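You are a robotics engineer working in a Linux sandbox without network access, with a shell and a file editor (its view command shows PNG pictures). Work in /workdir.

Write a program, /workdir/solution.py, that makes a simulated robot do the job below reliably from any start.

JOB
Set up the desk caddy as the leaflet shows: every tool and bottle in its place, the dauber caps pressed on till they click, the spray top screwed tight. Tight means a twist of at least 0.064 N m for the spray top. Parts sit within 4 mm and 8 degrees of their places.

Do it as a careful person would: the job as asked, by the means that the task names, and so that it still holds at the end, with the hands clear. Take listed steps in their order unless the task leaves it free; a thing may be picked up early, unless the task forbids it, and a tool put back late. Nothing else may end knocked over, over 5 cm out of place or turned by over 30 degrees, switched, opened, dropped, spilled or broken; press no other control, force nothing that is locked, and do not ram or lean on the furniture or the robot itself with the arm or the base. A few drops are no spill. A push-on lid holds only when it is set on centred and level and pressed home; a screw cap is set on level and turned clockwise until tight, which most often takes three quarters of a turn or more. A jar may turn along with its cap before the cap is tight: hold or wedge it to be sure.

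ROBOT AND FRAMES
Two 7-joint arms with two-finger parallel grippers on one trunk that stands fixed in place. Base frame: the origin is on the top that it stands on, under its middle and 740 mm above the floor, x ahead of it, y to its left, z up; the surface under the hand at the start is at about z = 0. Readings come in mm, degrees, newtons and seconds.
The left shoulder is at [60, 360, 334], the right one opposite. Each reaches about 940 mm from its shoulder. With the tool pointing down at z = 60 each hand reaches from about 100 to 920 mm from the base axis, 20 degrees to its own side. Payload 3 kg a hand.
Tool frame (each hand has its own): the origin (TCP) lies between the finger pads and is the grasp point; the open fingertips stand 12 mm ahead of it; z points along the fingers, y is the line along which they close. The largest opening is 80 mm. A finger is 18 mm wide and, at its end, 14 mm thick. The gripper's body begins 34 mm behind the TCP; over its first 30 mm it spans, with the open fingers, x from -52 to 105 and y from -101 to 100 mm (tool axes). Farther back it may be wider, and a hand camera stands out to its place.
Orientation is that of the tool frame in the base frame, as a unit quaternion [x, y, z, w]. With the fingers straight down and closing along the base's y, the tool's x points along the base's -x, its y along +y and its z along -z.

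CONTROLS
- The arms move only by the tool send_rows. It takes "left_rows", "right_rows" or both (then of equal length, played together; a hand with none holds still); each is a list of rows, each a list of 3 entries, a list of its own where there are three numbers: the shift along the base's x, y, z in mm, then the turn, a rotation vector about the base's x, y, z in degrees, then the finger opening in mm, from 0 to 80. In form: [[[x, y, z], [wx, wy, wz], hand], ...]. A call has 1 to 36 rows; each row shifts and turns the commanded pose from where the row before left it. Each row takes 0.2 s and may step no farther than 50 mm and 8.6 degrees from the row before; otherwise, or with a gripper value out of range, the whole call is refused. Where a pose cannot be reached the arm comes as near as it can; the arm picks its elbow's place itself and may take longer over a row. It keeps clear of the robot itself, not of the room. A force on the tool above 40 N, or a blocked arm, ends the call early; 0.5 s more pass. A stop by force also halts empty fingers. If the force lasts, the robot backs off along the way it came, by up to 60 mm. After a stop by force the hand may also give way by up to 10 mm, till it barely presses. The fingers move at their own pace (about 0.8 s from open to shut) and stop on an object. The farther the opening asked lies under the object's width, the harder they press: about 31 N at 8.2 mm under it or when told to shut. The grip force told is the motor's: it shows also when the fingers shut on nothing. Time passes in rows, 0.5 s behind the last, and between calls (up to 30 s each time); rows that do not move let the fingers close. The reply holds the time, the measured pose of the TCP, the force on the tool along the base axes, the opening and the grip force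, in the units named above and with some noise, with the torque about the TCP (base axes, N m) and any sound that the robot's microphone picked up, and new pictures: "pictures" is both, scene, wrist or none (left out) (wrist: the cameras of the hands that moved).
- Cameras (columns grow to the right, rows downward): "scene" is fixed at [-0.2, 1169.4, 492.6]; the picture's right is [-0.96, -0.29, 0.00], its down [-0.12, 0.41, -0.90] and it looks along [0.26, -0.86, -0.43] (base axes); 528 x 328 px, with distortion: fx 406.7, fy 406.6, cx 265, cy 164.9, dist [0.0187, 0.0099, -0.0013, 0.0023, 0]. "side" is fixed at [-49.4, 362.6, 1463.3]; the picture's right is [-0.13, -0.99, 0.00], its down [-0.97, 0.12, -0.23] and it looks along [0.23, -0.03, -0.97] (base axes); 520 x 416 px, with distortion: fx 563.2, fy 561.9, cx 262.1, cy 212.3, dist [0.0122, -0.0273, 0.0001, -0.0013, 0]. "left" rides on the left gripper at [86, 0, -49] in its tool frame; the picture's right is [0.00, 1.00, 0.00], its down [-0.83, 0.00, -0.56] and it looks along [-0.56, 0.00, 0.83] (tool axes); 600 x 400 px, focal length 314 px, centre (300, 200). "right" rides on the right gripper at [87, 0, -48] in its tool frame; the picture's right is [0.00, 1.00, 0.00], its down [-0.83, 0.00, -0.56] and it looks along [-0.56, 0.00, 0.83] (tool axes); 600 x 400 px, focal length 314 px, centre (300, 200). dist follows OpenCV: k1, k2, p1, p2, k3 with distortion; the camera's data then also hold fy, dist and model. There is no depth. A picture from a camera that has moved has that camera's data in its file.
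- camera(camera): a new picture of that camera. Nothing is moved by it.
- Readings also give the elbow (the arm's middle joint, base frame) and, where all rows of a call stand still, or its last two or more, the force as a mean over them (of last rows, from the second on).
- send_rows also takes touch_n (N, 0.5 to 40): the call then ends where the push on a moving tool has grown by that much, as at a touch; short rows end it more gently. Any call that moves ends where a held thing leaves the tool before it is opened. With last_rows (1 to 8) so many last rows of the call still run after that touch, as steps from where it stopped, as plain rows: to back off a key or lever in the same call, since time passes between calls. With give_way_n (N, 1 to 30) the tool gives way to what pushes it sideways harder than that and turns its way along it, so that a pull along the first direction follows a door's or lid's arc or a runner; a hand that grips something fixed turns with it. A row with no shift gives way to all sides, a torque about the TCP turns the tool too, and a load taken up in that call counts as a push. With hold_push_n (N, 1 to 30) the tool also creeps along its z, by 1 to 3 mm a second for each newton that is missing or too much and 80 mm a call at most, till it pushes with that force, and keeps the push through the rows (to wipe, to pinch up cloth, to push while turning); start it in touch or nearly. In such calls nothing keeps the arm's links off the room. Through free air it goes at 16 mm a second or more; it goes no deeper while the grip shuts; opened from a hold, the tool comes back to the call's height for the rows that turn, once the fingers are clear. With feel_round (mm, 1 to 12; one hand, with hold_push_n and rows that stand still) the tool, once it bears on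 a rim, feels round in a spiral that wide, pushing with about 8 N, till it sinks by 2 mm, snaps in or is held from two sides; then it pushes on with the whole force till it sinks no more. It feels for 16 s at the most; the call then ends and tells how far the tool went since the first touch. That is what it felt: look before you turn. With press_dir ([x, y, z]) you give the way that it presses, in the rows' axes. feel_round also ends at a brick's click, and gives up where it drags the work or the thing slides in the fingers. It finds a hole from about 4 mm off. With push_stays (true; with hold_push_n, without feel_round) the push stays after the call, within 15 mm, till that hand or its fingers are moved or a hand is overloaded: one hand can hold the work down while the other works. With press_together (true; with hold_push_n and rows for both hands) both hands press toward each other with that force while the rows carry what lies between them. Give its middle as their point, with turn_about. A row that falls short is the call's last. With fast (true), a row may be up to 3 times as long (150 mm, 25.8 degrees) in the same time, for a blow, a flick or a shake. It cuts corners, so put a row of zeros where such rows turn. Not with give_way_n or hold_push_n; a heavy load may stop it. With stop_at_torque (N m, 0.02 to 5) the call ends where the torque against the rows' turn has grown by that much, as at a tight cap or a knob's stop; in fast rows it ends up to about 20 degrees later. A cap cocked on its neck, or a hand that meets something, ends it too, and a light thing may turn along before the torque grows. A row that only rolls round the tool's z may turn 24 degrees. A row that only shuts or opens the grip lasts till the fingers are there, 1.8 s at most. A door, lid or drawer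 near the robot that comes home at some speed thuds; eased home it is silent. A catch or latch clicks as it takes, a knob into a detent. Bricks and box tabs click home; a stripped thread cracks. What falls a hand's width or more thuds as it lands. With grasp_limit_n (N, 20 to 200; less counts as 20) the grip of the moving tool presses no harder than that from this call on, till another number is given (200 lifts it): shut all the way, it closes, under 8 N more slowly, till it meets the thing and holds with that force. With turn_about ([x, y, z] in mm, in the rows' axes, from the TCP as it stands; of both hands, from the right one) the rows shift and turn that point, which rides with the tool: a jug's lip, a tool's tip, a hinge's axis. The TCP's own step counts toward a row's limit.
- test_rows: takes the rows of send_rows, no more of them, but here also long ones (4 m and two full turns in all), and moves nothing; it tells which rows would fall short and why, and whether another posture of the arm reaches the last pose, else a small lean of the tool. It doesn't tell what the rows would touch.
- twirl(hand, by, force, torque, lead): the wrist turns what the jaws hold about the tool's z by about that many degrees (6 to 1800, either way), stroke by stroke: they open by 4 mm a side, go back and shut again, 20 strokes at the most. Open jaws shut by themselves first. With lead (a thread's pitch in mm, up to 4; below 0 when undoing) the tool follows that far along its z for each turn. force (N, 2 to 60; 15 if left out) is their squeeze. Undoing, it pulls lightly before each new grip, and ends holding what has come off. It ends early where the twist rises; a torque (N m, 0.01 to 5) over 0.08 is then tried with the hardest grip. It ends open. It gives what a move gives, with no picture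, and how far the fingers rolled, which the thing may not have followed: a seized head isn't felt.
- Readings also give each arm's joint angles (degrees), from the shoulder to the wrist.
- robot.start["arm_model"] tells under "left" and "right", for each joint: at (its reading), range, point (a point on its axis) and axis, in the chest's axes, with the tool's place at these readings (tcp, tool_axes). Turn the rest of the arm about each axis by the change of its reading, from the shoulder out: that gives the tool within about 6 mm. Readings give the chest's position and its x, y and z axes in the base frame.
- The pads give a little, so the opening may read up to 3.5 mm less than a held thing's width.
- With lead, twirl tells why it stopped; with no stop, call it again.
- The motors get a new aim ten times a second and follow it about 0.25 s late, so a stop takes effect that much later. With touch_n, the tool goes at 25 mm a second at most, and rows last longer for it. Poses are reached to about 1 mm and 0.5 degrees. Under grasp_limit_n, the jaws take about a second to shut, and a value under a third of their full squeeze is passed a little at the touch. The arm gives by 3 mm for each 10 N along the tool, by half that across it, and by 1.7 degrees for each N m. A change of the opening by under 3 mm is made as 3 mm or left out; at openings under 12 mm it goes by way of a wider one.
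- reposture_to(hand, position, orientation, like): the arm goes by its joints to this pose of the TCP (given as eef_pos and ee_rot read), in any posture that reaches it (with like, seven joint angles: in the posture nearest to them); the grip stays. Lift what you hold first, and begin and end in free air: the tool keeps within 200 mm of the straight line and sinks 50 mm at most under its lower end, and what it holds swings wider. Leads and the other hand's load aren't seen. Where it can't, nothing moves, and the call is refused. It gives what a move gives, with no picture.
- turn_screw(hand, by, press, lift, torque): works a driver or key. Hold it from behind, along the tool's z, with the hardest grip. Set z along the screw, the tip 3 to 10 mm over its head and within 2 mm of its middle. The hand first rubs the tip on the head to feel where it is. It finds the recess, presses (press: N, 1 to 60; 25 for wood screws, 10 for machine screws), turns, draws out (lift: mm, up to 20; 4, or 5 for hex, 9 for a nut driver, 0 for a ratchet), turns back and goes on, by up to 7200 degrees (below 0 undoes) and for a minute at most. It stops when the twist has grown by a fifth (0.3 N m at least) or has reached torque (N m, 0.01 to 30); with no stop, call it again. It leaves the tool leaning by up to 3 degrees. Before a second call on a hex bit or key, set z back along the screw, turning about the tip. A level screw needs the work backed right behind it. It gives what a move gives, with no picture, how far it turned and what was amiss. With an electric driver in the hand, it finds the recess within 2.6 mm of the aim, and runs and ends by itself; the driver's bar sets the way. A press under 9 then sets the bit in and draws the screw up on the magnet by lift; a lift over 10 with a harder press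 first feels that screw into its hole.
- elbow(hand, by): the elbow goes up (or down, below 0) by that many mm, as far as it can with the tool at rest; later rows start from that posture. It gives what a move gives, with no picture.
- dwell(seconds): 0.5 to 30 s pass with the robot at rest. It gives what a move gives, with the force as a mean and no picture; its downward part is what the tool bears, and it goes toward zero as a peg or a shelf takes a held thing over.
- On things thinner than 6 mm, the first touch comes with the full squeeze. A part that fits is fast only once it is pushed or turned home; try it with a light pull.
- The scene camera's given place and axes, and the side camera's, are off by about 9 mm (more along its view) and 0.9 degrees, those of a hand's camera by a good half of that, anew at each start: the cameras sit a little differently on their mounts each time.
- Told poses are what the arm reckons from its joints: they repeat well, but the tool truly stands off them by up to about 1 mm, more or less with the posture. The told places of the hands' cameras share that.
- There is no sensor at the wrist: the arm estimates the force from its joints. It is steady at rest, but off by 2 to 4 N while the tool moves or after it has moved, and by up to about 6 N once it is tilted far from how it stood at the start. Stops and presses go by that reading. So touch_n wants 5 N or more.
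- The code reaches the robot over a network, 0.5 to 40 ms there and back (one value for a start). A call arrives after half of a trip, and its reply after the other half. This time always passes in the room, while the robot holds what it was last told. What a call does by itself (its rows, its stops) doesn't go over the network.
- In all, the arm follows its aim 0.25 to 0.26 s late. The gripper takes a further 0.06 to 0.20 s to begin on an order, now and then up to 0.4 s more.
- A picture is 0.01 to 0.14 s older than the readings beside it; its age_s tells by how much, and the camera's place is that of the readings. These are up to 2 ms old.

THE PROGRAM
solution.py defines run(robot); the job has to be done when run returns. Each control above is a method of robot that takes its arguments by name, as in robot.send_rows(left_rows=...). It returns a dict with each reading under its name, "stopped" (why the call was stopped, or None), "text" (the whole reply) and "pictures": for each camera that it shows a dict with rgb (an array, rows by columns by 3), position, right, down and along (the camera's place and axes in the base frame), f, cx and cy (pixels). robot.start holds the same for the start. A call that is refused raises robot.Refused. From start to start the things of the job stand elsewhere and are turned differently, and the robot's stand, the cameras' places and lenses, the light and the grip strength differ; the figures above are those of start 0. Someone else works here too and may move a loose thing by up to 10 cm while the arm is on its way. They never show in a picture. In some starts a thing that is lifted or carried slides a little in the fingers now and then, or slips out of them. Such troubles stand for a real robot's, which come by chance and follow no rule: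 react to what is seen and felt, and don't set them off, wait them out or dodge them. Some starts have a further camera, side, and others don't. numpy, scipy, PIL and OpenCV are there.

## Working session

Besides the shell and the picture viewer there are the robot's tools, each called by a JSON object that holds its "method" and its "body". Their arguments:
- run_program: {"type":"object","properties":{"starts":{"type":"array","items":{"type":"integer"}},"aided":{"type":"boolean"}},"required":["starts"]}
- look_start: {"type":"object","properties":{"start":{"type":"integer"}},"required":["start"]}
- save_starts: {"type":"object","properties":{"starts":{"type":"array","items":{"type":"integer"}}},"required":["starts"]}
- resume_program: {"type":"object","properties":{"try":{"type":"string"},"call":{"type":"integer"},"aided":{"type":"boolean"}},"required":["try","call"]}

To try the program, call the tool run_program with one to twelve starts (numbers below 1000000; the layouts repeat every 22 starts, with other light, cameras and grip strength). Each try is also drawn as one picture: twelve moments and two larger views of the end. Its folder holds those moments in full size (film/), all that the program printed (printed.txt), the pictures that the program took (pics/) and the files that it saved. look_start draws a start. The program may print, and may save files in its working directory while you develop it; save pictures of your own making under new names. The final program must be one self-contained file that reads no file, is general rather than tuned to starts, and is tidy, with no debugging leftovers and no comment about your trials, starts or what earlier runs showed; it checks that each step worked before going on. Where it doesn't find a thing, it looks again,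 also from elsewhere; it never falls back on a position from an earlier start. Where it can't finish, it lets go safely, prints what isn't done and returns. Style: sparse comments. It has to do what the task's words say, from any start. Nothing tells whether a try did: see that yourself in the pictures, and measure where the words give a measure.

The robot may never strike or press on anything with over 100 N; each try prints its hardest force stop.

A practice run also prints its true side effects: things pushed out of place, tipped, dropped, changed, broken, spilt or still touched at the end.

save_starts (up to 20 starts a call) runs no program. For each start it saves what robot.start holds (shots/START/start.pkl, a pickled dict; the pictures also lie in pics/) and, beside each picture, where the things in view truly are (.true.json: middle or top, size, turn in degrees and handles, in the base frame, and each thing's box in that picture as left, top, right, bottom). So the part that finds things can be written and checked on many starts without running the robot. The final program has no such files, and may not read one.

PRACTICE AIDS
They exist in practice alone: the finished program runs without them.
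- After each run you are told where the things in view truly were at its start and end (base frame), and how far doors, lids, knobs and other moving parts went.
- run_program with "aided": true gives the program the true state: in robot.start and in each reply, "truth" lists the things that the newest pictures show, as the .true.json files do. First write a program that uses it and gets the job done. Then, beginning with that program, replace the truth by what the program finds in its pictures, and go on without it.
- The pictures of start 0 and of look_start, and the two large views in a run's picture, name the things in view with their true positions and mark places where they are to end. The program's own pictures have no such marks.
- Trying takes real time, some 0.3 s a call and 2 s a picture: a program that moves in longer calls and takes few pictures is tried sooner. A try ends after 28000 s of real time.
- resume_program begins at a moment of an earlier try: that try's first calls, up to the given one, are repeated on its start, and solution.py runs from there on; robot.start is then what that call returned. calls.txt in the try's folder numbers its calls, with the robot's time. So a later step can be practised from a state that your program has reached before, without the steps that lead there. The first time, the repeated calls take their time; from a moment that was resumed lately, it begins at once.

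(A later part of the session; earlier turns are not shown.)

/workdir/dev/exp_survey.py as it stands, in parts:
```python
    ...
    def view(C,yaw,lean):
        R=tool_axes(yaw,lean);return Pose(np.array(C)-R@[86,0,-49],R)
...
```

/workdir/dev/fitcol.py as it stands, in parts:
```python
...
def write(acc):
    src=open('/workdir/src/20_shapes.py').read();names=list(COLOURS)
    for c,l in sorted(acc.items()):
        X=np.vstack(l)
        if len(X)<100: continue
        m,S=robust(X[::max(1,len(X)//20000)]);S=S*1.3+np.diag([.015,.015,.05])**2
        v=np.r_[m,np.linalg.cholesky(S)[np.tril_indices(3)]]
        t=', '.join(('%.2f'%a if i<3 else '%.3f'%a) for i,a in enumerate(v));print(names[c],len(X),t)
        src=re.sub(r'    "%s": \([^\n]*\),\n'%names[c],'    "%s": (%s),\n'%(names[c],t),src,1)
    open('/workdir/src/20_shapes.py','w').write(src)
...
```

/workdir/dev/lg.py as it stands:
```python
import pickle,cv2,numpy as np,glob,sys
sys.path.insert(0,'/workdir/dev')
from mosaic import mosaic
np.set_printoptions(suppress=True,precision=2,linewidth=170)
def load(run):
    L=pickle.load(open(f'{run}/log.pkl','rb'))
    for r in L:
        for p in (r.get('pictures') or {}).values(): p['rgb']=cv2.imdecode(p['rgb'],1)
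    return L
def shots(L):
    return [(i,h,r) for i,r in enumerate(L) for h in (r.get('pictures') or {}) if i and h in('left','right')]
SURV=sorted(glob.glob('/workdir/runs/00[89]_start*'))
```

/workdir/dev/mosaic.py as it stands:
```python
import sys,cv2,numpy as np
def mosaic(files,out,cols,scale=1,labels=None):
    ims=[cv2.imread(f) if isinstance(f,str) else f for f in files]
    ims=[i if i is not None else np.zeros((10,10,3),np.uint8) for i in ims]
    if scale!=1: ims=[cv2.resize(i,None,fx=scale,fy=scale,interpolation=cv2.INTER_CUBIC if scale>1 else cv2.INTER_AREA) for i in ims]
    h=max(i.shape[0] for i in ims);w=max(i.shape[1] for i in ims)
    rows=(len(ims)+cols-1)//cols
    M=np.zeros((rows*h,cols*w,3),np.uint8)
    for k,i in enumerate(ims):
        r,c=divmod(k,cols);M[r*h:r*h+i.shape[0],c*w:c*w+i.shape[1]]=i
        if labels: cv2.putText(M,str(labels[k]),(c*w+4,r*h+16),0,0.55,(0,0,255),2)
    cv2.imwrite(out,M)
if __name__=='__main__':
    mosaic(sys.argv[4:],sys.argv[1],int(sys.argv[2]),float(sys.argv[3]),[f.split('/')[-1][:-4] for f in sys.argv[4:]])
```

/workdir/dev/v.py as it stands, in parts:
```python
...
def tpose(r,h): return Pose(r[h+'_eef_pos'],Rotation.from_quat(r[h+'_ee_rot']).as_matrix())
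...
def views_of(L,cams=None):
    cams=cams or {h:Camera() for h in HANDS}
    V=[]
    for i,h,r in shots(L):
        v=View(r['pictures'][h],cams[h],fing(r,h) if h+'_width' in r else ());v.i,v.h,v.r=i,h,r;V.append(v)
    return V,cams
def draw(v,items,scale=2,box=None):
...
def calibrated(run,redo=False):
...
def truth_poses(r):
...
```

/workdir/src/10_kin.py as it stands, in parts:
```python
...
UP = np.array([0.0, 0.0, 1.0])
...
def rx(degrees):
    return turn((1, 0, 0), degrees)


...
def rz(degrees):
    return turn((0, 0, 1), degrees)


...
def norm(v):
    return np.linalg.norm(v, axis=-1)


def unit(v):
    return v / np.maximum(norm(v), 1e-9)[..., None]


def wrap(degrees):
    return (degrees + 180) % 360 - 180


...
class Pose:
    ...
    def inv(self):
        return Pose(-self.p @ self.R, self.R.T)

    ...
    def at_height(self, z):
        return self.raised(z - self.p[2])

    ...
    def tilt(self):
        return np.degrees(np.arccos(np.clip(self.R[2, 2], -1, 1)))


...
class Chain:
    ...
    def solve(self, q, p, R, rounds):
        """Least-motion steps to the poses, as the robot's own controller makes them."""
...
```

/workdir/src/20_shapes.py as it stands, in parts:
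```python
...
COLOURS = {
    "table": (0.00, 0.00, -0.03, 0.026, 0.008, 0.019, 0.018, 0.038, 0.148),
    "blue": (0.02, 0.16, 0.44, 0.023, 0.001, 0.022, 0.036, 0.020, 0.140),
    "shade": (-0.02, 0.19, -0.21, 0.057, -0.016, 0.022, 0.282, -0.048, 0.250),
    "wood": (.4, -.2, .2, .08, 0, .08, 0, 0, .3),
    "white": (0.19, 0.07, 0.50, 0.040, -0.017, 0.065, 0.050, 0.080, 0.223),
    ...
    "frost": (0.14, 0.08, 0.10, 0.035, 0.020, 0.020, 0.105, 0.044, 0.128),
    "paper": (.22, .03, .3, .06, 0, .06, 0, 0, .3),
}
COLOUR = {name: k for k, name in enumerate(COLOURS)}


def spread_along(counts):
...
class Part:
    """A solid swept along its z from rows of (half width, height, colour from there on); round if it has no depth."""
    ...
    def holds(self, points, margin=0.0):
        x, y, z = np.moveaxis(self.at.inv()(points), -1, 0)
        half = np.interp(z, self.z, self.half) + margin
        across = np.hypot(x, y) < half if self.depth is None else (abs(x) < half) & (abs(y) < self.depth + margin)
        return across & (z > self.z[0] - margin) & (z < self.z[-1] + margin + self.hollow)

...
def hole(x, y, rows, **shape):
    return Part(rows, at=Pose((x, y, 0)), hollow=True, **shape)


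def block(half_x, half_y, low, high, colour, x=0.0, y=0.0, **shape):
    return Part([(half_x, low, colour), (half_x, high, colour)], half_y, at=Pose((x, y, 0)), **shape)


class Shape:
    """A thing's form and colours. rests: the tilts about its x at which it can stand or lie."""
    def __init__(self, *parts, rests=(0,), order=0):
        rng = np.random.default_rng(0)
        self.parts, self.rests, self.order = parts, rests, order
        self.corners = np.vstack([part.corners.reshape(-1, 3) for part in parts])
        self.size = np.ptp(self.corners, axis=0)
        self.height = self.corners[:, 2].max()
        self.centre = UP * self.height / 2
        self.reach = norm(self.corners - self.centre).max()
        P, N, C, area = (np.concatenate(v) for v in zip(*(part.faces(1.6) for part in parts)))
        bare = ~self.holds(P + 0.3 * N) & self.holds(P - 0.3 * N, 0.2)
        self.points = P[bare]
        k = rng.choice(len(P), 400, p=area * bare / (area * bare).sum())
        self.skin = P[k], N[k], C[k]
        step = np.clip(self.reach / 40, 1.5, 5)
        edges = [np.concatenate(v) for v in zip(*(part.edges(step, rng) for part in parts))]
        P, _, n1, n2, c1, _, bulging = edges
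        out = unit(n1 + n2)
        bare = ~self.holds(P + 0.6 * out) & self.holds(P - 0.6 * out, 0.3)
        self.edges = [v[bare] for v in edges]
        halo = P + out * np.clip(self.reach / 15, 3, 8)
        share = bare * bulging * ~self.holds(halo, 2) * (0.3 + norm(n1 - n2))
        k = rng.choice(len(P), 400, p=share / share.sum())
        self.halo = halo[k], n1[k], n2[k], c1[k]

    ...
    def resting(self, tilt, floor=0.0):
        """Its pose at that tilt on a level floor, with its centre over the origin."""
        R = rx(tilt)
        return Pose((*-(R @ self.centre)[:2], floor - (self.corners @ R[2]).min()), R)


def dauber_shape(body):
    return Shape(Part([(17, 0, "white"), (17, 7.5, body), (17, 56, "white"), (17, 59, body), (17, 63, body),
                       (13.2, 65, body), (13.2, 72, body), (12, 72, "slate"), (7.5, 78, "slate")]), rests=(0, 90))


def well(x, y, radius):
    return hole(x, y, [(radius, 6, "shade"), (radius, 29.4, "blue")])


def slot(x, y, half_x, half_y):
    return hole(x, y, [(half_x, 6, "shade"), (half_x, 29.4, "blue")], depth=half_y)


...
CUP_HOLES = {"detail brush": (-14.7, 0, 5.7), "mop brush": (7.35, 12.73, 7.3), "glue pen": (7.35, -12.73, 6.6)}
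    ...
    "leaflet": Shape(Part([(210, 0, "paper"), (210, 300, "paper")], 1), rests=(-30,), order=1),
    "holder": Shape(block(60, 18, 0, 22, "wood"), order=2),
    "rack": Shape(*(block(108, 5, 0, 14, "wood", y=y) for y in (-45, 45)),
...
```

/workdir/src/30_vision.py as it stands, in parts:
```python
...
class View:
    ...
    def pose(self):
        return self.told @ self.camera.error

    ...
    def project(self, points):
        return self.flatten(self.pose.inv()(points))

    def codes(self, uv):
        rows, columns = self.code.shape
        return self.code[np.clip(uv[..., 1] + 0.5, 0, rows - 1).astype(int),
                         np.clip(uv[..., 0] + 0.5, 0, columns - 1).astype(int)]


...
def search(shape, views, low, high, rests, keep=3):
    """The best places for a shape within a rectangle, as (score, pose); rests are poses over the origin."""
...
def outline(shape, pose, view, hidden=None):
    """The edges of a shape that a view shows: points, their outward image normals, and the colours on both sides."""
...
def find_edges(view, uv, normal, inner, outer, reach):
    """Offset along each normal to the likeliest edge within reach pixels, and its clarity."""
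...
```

View /workdir/view/a.png

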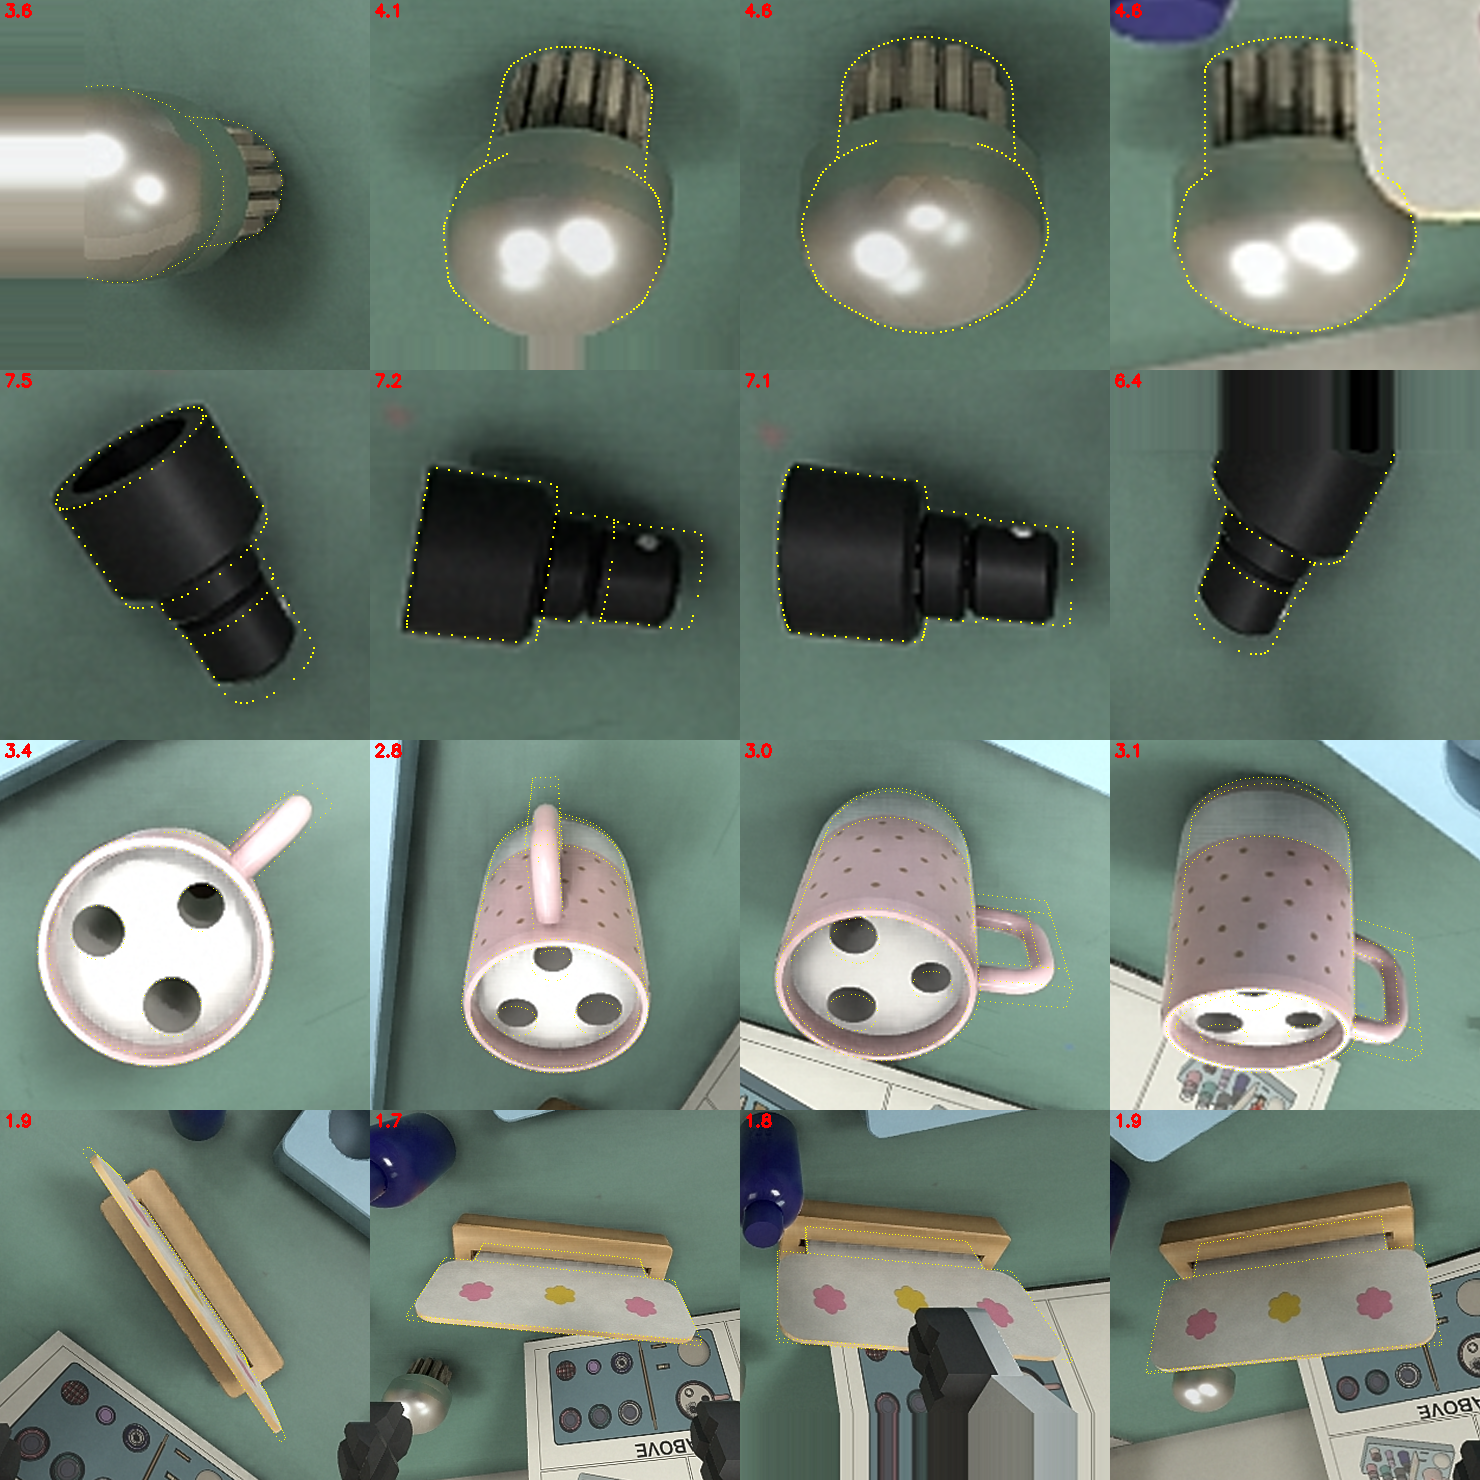

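```bash
cd /workdir; cp runs/008_start46/cal.pkl runs/027_start46/; cat > dev/tune.py <<'E'
import sys; sys.path.insert(0,'/workdir/dev')
from v import *
from t_shape import near
def sets():
    out=[]
    for run,sv in(('026_start56','009_start56'),('027_start46','008_start46')):
        L,V,cams,p=calibrated('/workdir/runs/'+run);V0,_=views_of(load('/workdir/runs/'+sv),cams)
        T=truth_poses(L[0]);T['caddy']=p;T['cup']=T['cup']@Pose((13,0,0));T['holder']=T['divider'].at_height(0)
        if '56' in run: T['spray top']=Pose((332,-190.7,15.6),rz(0)@rx(0));s=SHAPES['spray top'];T['spray top']=search(s,V,(300,-220),(370,-140),[s.resting(s.rests[0])])[0][1]
        s=SHAPES['rack'];c=T['glue pen'](SHAPES['glue pen'].centre);T['rack']=search(s,V0,c[:2]-60,c[:2]+60,[s.resting(0)])[0][1]
        out.append((V,V0,T))
    return out
def fitted(S,name,maxd=260):
    s=SHAPES[name];R=[]
    for V,V0,T in S:
        if name not in T: continue
        c=T[name](s.centre)
        W=[v for v in V if norm(v.pose.p-c)<maxd+s.reach and v.codes(v.project(c)[0])!=BLIND and norm(v.project(c)[0]-v.middle)<230]
        if len(W)<3: continue
        up=T[name].tilt()<1
        p,sup=fit(s,T[name],W,(3,3,.2 if up else 2,*[.05 if up else 2]*2,3),slack=3);p,sup=fit(s,p,W,(3,3,.01 if up else 2,*[.05 if up else 2]*2,3),slack=1)
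        R.append((p,W,sup))
    return R
def tune(S,name,part=0):
    s=SHAPES[name];pt=s.parts[part];prof=np.c_[pt.half,pt.z];K=len(prof);A=[];b=[];w=[]
    for p,W,sup in fitted(S,name):
        print('  ',name,p.p,p.tilt().round(1),len(W),round(sup,2))
        for v in W:
            P,n,i,o=outline(s,p,v);uv,d=v.project(P);off,cl=find_edges(v,uv,n,i,o,3.5)
            g=np.c_[n*v.f,-(n*(uv-v.middle)).sum(1)]/d[:,None]@v.pose.R.T@p.R;Lp=pt.at.inv()(p.inv()(P))
            rad=unit(Lp*[1,1,0]) if pt.depth is None else np.c_[np.sign(Lp[:,0]),0*d,0*d]
            q=np.c_[(Lp*rad).sum(1),Lp[:,2]];a=prof[:-1];e=np.diff(prof,axis=0)
            t=np.clip(((q[:,None]-a)*e).sum(2)/((e*e).sum(1)+1e-9),0,1);D=norm(q[:,None]-a-t[...,None]*e);k=D.argmin(1);j=np.arange(len(k));t=t[j,k];ok=D[j,k]<.3
            M=np.zeros((len(k),2*K))
            for kk,tt in((k,1-t),(k+1,t)): M[j,2*kk]+=tt*(g*rad).sum(1);M[j,2*kk+1]+=tt*g[:,2]
            A.append(M[ok]);b.append(off[ok]);w.append(cl[ok])
    A,b,w=map(np.concatenate,(A,b,w));x=np.zeros(2*K)
    for sc in(3,2,1.5,1,1):
        h=w/(1+((b-A@x)/sc)**2)**2;H=A.T@(h[:,None]*A)+np.eye(2*K)*4;x=np.linalg.solve(H,A.T@(h*b))
    sd=np.sqrt(np.diag(np.linalg.inv(H)))
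    print(name,' '.join('(%.1f%s,%.1f%s)'%(r,'?'*int(a>.25),z,'?'*int(c>.25)) for (r,z),(a,c) in zip(prof+x.reshape(-1,2),sd.reshape(-1,2))))
def show(S,names,n,box):
    ims=[];lab=[]
    for name in names:
        s=SHAPES[name];W=[(v,p) for p,W,_ in fitted(S,name) for v in W]
        W=sorted(W,key=lambda a:norm(a[0].project(a[1](s.centre))[0]-a[0].middle))[:max(6,n)]
        W=sorted(W,key=lambda a:a[0].pose.R[2,2])
        for k in np.linspace(0,len(W)-1,n).round().astype(int):
            v,p=W[k];sc=min(8,box*.85/(np.ptp(v.project(p(s.corners))[0],axis=0).max()));ims.append(draw(v,[(s,p)],sc,box));lab.append('%.1f'%(sc*v.f/v.project(p(s.centre))[1]))
    mosaic(ims,'view/a.png',1500//box,1,lab)
if __name__=='__main__':
    S=sets()
    if sys.argv[1]=='show': show(S,sys.argv[4:],int(sys.argv[2]),int(sys.argv[3]))
    else:
        for n in sys.argv[1:]: tune(S,n)
E
python - <<'E'
import sys; sys.path.insert(0,'/workdir/dev')
from lg import *
L=load('runs/027_start46')
for i,r in enumerate(L):
    if r.get('stopped'): print(i,r['call'][0],r['stopped'],r['left_eef_pos'],r['right_eef_pos'],r['left_contact_force'],r['right_contact_force'],r['left_joint angles'],r['right_joint angles'],L[i-1]['left_eef_pos'],L[i-1]['right_eef_pos'])
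E
python dev/tune.py show 4 370 "teal dauber" scrubber cap "glue pen"
```

```text
54 reposture_to stopped (right hand): the arm was blocked (hand on something outside); the commanded pose is now the measured one [199.9, 759.6, 379.4] [593.7, -194.5, 344.3] [2.6, -1.6, 0.5] [1.3, -0.2, -0.2] [-69.0, -23.6, -1.5, 136.0, -0.8, 67.6, -0.1] [16.4, 17.2, -0.9, 91.2, 4.4, 95.8, -16.5] [200.0, 759.9, 380.0] [460.5, -281.8, 330.7]
55 send_rows stopped in row 4 (right hand): the force on the tool passed its limit at 40 N (the readings are from after the stop); the commanded pose is now the measured one [199.8, 759.7, 379.3] [604.0, -189.4, 280.2] [2.7, -1.5, 0.3] [-0.9, -0.7, -0.1] [-69.0, -23.6, -1.5, 136.0, -0.8, 67.6, -0.1] [17.2, 22.2, -1.0, 93.3, 3.3, 89.5, -12.1] [199.9, 759.6, 379.4] [593.7, -194.5, 344.3]
56 send_rows stopped in row 2 (right hand): the arm was blocked (hand on something outside); the commanded pose is now the measured one [199.7, 759.7, 379.4] [602.7, -189.8, 280.5] [2.8, -1.5, -0.3] [-3.3, 0.1, -0.8] [-69.0, -23.6, -1.5, 136.0, -0.8, 67.6, -0.1] [17.3, 22.2, -1.1, 93.3, 3.3, 89.9, -11.7] [199.8, 759.7, 379.3] [604.0, -189.4, 280.2]
```

View /workdir/view/a.png

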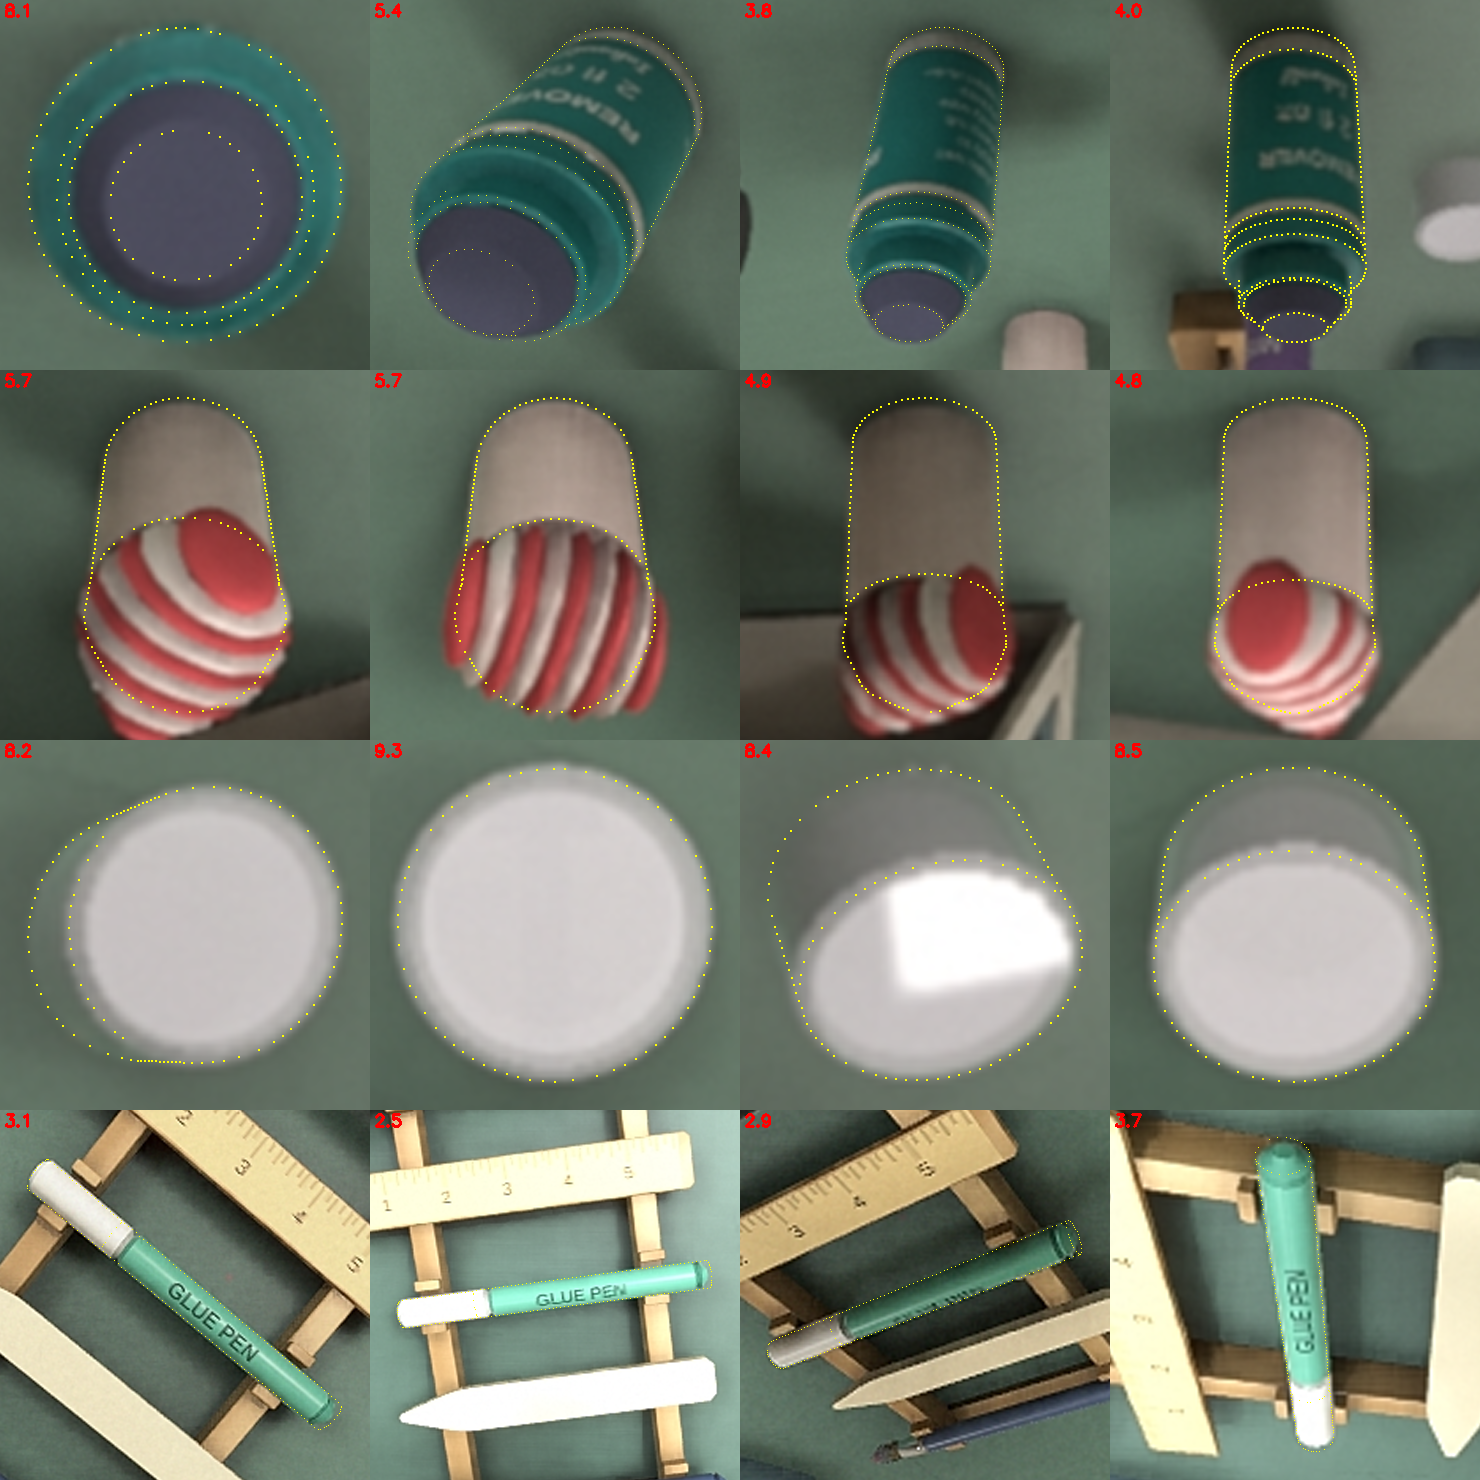

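```bash
cd /workdir; ls runs/027_start46/film | head -20; python - <<'E'
import sys; sys.path.insert(0,'/workdir/dev')
from v import *
L=load('runs/027_start46')
print(tpose(L[54],'right').R, L[54]['call'][1]['position'], L[54]['right_elbow'])
ims=[L[0]['pictures'][c]['rgb'][...,::-1] for c in('scene','side')]
for s in (1,3,5,7,8,9,10,14,16,20):
    S=pickle.load(open(f'shots/{s}/start.pkl','rb'));ims.append(S['pictures']['scene']['rgb'][...,::-1])
mosaic([i[:328] for i in ims],'view/a.png',3,.95,['46','46',1,3,5,7,8,9,10,14,16,20])
E
```

```text
00_0s.png
01_19s.png
02_34s.png
03_56s.png
04_68s.png
05_89s.png
06_100s.png
07_120s.png
08_135s.png
09_159s.png
10_178s.png
11_208s.png
[[-0.77 -0.48 -0.41]
 [-0.51  0.86 -0.04]
 [ 0.37  0.18 -0.91]] [627.699606015301, -175.36498795016377, 330.0] [226.1, -312.9, 612.1]
```

View /workdir/view/a.png

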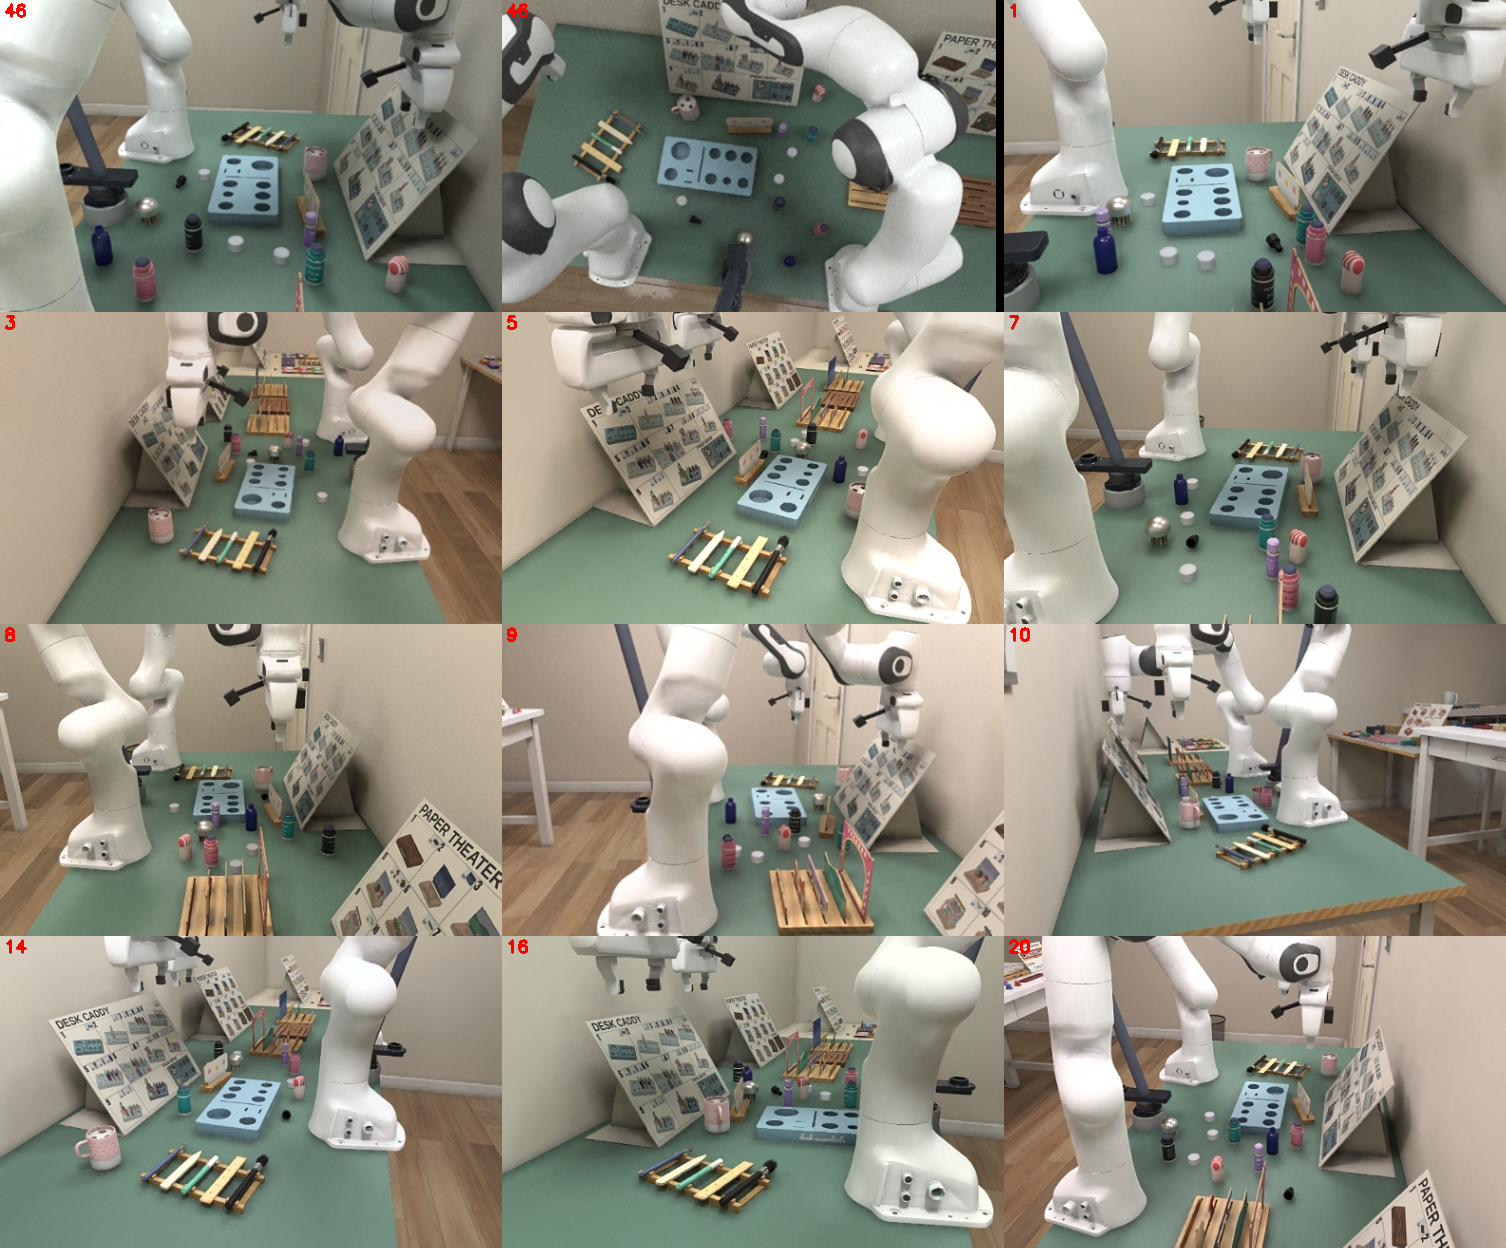

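```bash
cd /workdir
python - <<'E'
import re
s=open('src/20_shapes.py').read()
s=s.replace('''    "paper":''','''    "tan": (.25, -.05, -.4, .06, 0, .06, 0, 0, .4),
    "mirror": (.05, 0, -.1, .06, 0, .04, 0, 0, .3),
    "hair": (.15, .1, -1.2, .1, 0, .1, 0, 0, .4),
    "chrome": (.17, .03, 0, .08, 0, .06, 0, 0, .4),
    "ivory": (.2, 0, .5, .05, 0, .05, 0, 0, .25),
    "glaze": (.15, .05, 0, .05, 0, .05, 0, 0, .25),
    "bore": (.15, .05, -.5, .06, 0, .05, 0, 0, .4),
    "paper":''')
s=s.replace("enumerate(COLOURS)}\n",'enumerate(COLOURS)}\nRAGGED = [COLOUR[name] for name in ("red", "hair", "mirror")]\n')
a=s.index('def dauber_shape');b=s.index('def well')
s=s[:a]+'''def dauber_shape(body):
    return Shape(Part([(15.8, 0, "glaze"), (17, 1.5, "glaze"), (17, 6, body), (17, 56, "glaze"), (17, 59, body),
                       (17, 63, body), (13.2, 65, body), (13.2, 72, body), (12, 72, "slate"), (12, 75, "slate"),
                       (8.5, 78, "slate")]), rests=(0, 90))


def rod(start, end, radius, colour):
    along = np.subtract(end, start)
    return Part([(radius, 0, colour), (radius, norm(along), colour)], at=Pose(start, aligned(UP, unit(along))))


'''+s[b:]
a=s.index('    "holder"')
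s=s[:a]+'''    "holder": Shape(block(70, 18, 0, 20, "wood", corner=4), order=2),
    "rack": Shape(*(block(108, 5, 0, 14, "wood", y=y) for y in (-45, 45)),
                  *(block(5, 45, 0, 8, "wood", x=x) for x in (-100, 100)), order=2),
    "divider": Shape(Part([(54, 0, "card"), (54, 24, "card"), (69, 24, "card"), (72, 27, "card"), (72, 70, "card"),
                           (69, 77, "card"), (62, 80, "card")], 1.5), rests=(0, 90), order=2),
    "black dauber": dauber_shape("black"),
    "teal dauber": dauber_shape("teal"),
    "pink dauber": dauber_shape("pink"),
    "cap": Shape(Part([(16, 0, "frost"), (16, 17.8, "white"), (14.2, 19, "white")]), rests=(0, 90)),
    "spritz bottle": Shape(Part([(15.5, 0, "navy"), (17, 2, "navy"), (17, 54, "navy"), (15, 60, "navy"),
                                 (8, 66, "navy"), (7.8, 78, "navy")]), rests=(0, 90)),
    "mister": Shape(Part([(10, 0, "glaze"), (11, 1.5, "glaze"), (11, 6, "lilac"), (11, 56, "glaze"), (11, 61, "lilac"),
                          (11, 79, "lilac"), (8.3, 82, "lilac")]), rests=(0, 90)),
    "scrubber": Shape(Part([(14.5, 0, "pale"), (15.6, 1.5, "pale"), (15.6, 43, "red"), (17, 52, "red"), (15, 59, "red"),
                            (8, 62, "red")]), rests=(0, 90)),
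    "spray top": Shape(Part([(11.1, 0, "black"), (11.1, 14.5, "black"), (9.5, 16, "black"), (7.3, 16, "black"),
                             (6.8, 33, "black"), (5.5, 34, "black")]), rests=(103, 0)),
    "dome brush": Shape(Part([(18, 0, "tan"), (18, 26, "mirror"), (24.5, 26, "mirror"), (26, 33, "mirror"),
                              (25.3, 39, "steel"), (22.5, 46, "steel"), (17, 52, "steel"), (9, 56, "steel"),
                              (2, 57, "steel")]), rests=(0, 72)),
    "cup": Shape(Part([(26.5, 0, "glaze"), (28.3, 3, "glaze"), (28.3, 25, "rose"), (28.3, 77, "rose"), (27.3, 78, "rose")]),
                 hole(0, 0, [(25.8, 70, "rose"), (25.8, 78, "rose")]),
                 Part([(25.8, 69, "white"), (25.8, 70.1, "white")]),
                 *(hole(x, y, [(r, 12, "bore"), (r, 70.1, "white")]) for x, y, r in CUP_HOLES.values()),
                 rod((-28, 0, 67), (-46, 0, 67), 3.6, "rose"), rod((-28, 0, 37), (-46, 0, 37), 3.6, "rose"),
                 rod((-48, 0, 36), (-48, 0, 68), 3.6, "rose"), rests=(0, 90, -90), order=1),
    "glue pen": Shape(Part([(3, 0, "mint"), (5.3, 3, "mint"), (5.5, 86, "white"), (5.2, 120, "white"),
                            (4, 122, "white")]), rests=(90,)),
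    "detail brush": Shape(Part([(3, 0, "denim"), (4.8, 3, "denim"), (4.6, 110, "chrome"), (3.5, 130, "hair"),
                                (1, 145, "hair")]), rests=(90,)),
    "mop brush": Shape(Part([(4, 0, "black"), (6, 3, "black"), (6, 112, "chrome"), (7, 130, "hair"), (11.5, 150, "hair"),
                             (8, 164, "hair")]), rests=(90,)),
    "ruler": Shape(Part([(9, 0, "cream"), (11, 2, "cream"), (11, 148, "cream"), (9, 150, "cream")], 1.5),
                   rests=(90,), order=2),
    "creaser": Shape(Part([(7, 0, "ivory"), (9, 2, "ivory"), (9, 100, "ivory"), (6, 116, "ivory"), (1, 130, "ivory")], 2.5),
                     rests=(90,), order=2),
}
'''
# cup recess: give the hole a floor colour of its own
s=s.replace('''                 hole(0, 0, [(25.8, 70, "rose"), (25.8, 78, "rose")]),
                 Part([(25.8, 69, "white"), (25.8, 70.1, "white")]),
''','''                 hole(0, 0, [(25.7, 70, "white"), (25.8, 70, "rose"), (25.8, 78, "rose")]),
''').replace('70.1, "white"','70, "white"')
s=s.replace('''        self.edges = [v[bare] for v in edges]''','''        self.edges = [v[bare & ~np.isin(c1, RAGGED) & ~np.isin(c2, RAGGED)] for v in edges]''').replace("P, _, n1, n2, c1, _, bulging = edges","P, _, n1, n2, c1, c2, bulging = edges")
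s=s.replace("self.z[-1] + margin + self.hollow)","self.z[-1] + margin + 0.8 * self.hollow)")
open('src/20_shapes.py','w').write(s)
s=open('src/10_kin.py').read()
s=s.replace('''def wrap(''','''def aligned(a, b):
    """The smallest rotation that turns one direction into another."""
    return Rotation.align_vectors([b], [a])[0].as_matrix()


def wrap(''')
open('src/10_kin.py','w').write(s)
E
python dev/tune.py "teal dauber" cap "spritz bottle" mister scrubber "spray top" "dome brush" cup divider "glue pen" "detail brush" "mop brush" ruler creaser holder; python dev/tune.py show 3 490 "mop brush" rack holder
```

```text
   teal dauber [ 451.53 -178.18    0.1 ] 0.0 13 0.67
teal dauber (15.4?,0.6?) (17.0,1.9?) (16.8,8.1) (17.1,53.6) (16.9,57.0) (17.0,63.0) (13.0?,65.0?) (13.3,71.3) (12.1,72.3) (11.5,73.9) (8.4?,77.9?)
   cap [ 392.54 -126.43   -0.01] 0.0 9 0.91
cap (16.0,-0.2?) (16.2,17.6) (14.2?,19.0?)
   spritz bottle [ 381.21 -108.13    0.28] 0.0 13 0.75
spritz bottle (15.1?,0.5?) (16.7,1.9) (16.8,53.8?) (15.2,60.8?) (8.3,66.3?) (7.0,78.7)
   mister [317.91 -97.19   0.05] 0.0 11 0.86
   mister [448.41 -84.46  -0.11] 0.0 13 0.85
mister (9.6?,0.3?) (10.9,2.0?) (10.9,7.8) (11.4,56.1) (11.0,60.7) (11.1,79.2) (8.4?,82.0)
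   scrubber [ 594.35 -186.4     0.2 ] 0.0 9 0.94
scrubber (14.2?,0.6?) (15.6,1.8) (15.8,43.0?) (17.0?,52.0?) (15.0?,59.0?) (8.0?,62.0?)
   spray top [ 331.9  -190.54   16.06] 106.1 9 0.89
spray top (11.2,0.0) (11.3,14.6) (9.5?,15.9) (7.2,16.0?) (6.6,33.0?) (5.5?,33.8)Traceback (most recent call last):
  File "/workdir/dev/tune.py", line 55, in <module>
    for n in sys.argv[1:]: tune(S,n)
                           ~~~~^^^^^
  File "/workdir/dev/tune.py", line 37, in tune
    A,b,w=map(np.concatenate,(A,b,w));x=np.zeros(2*K)
    ^^^^^
ValueError: need at least one array to concatenate
```

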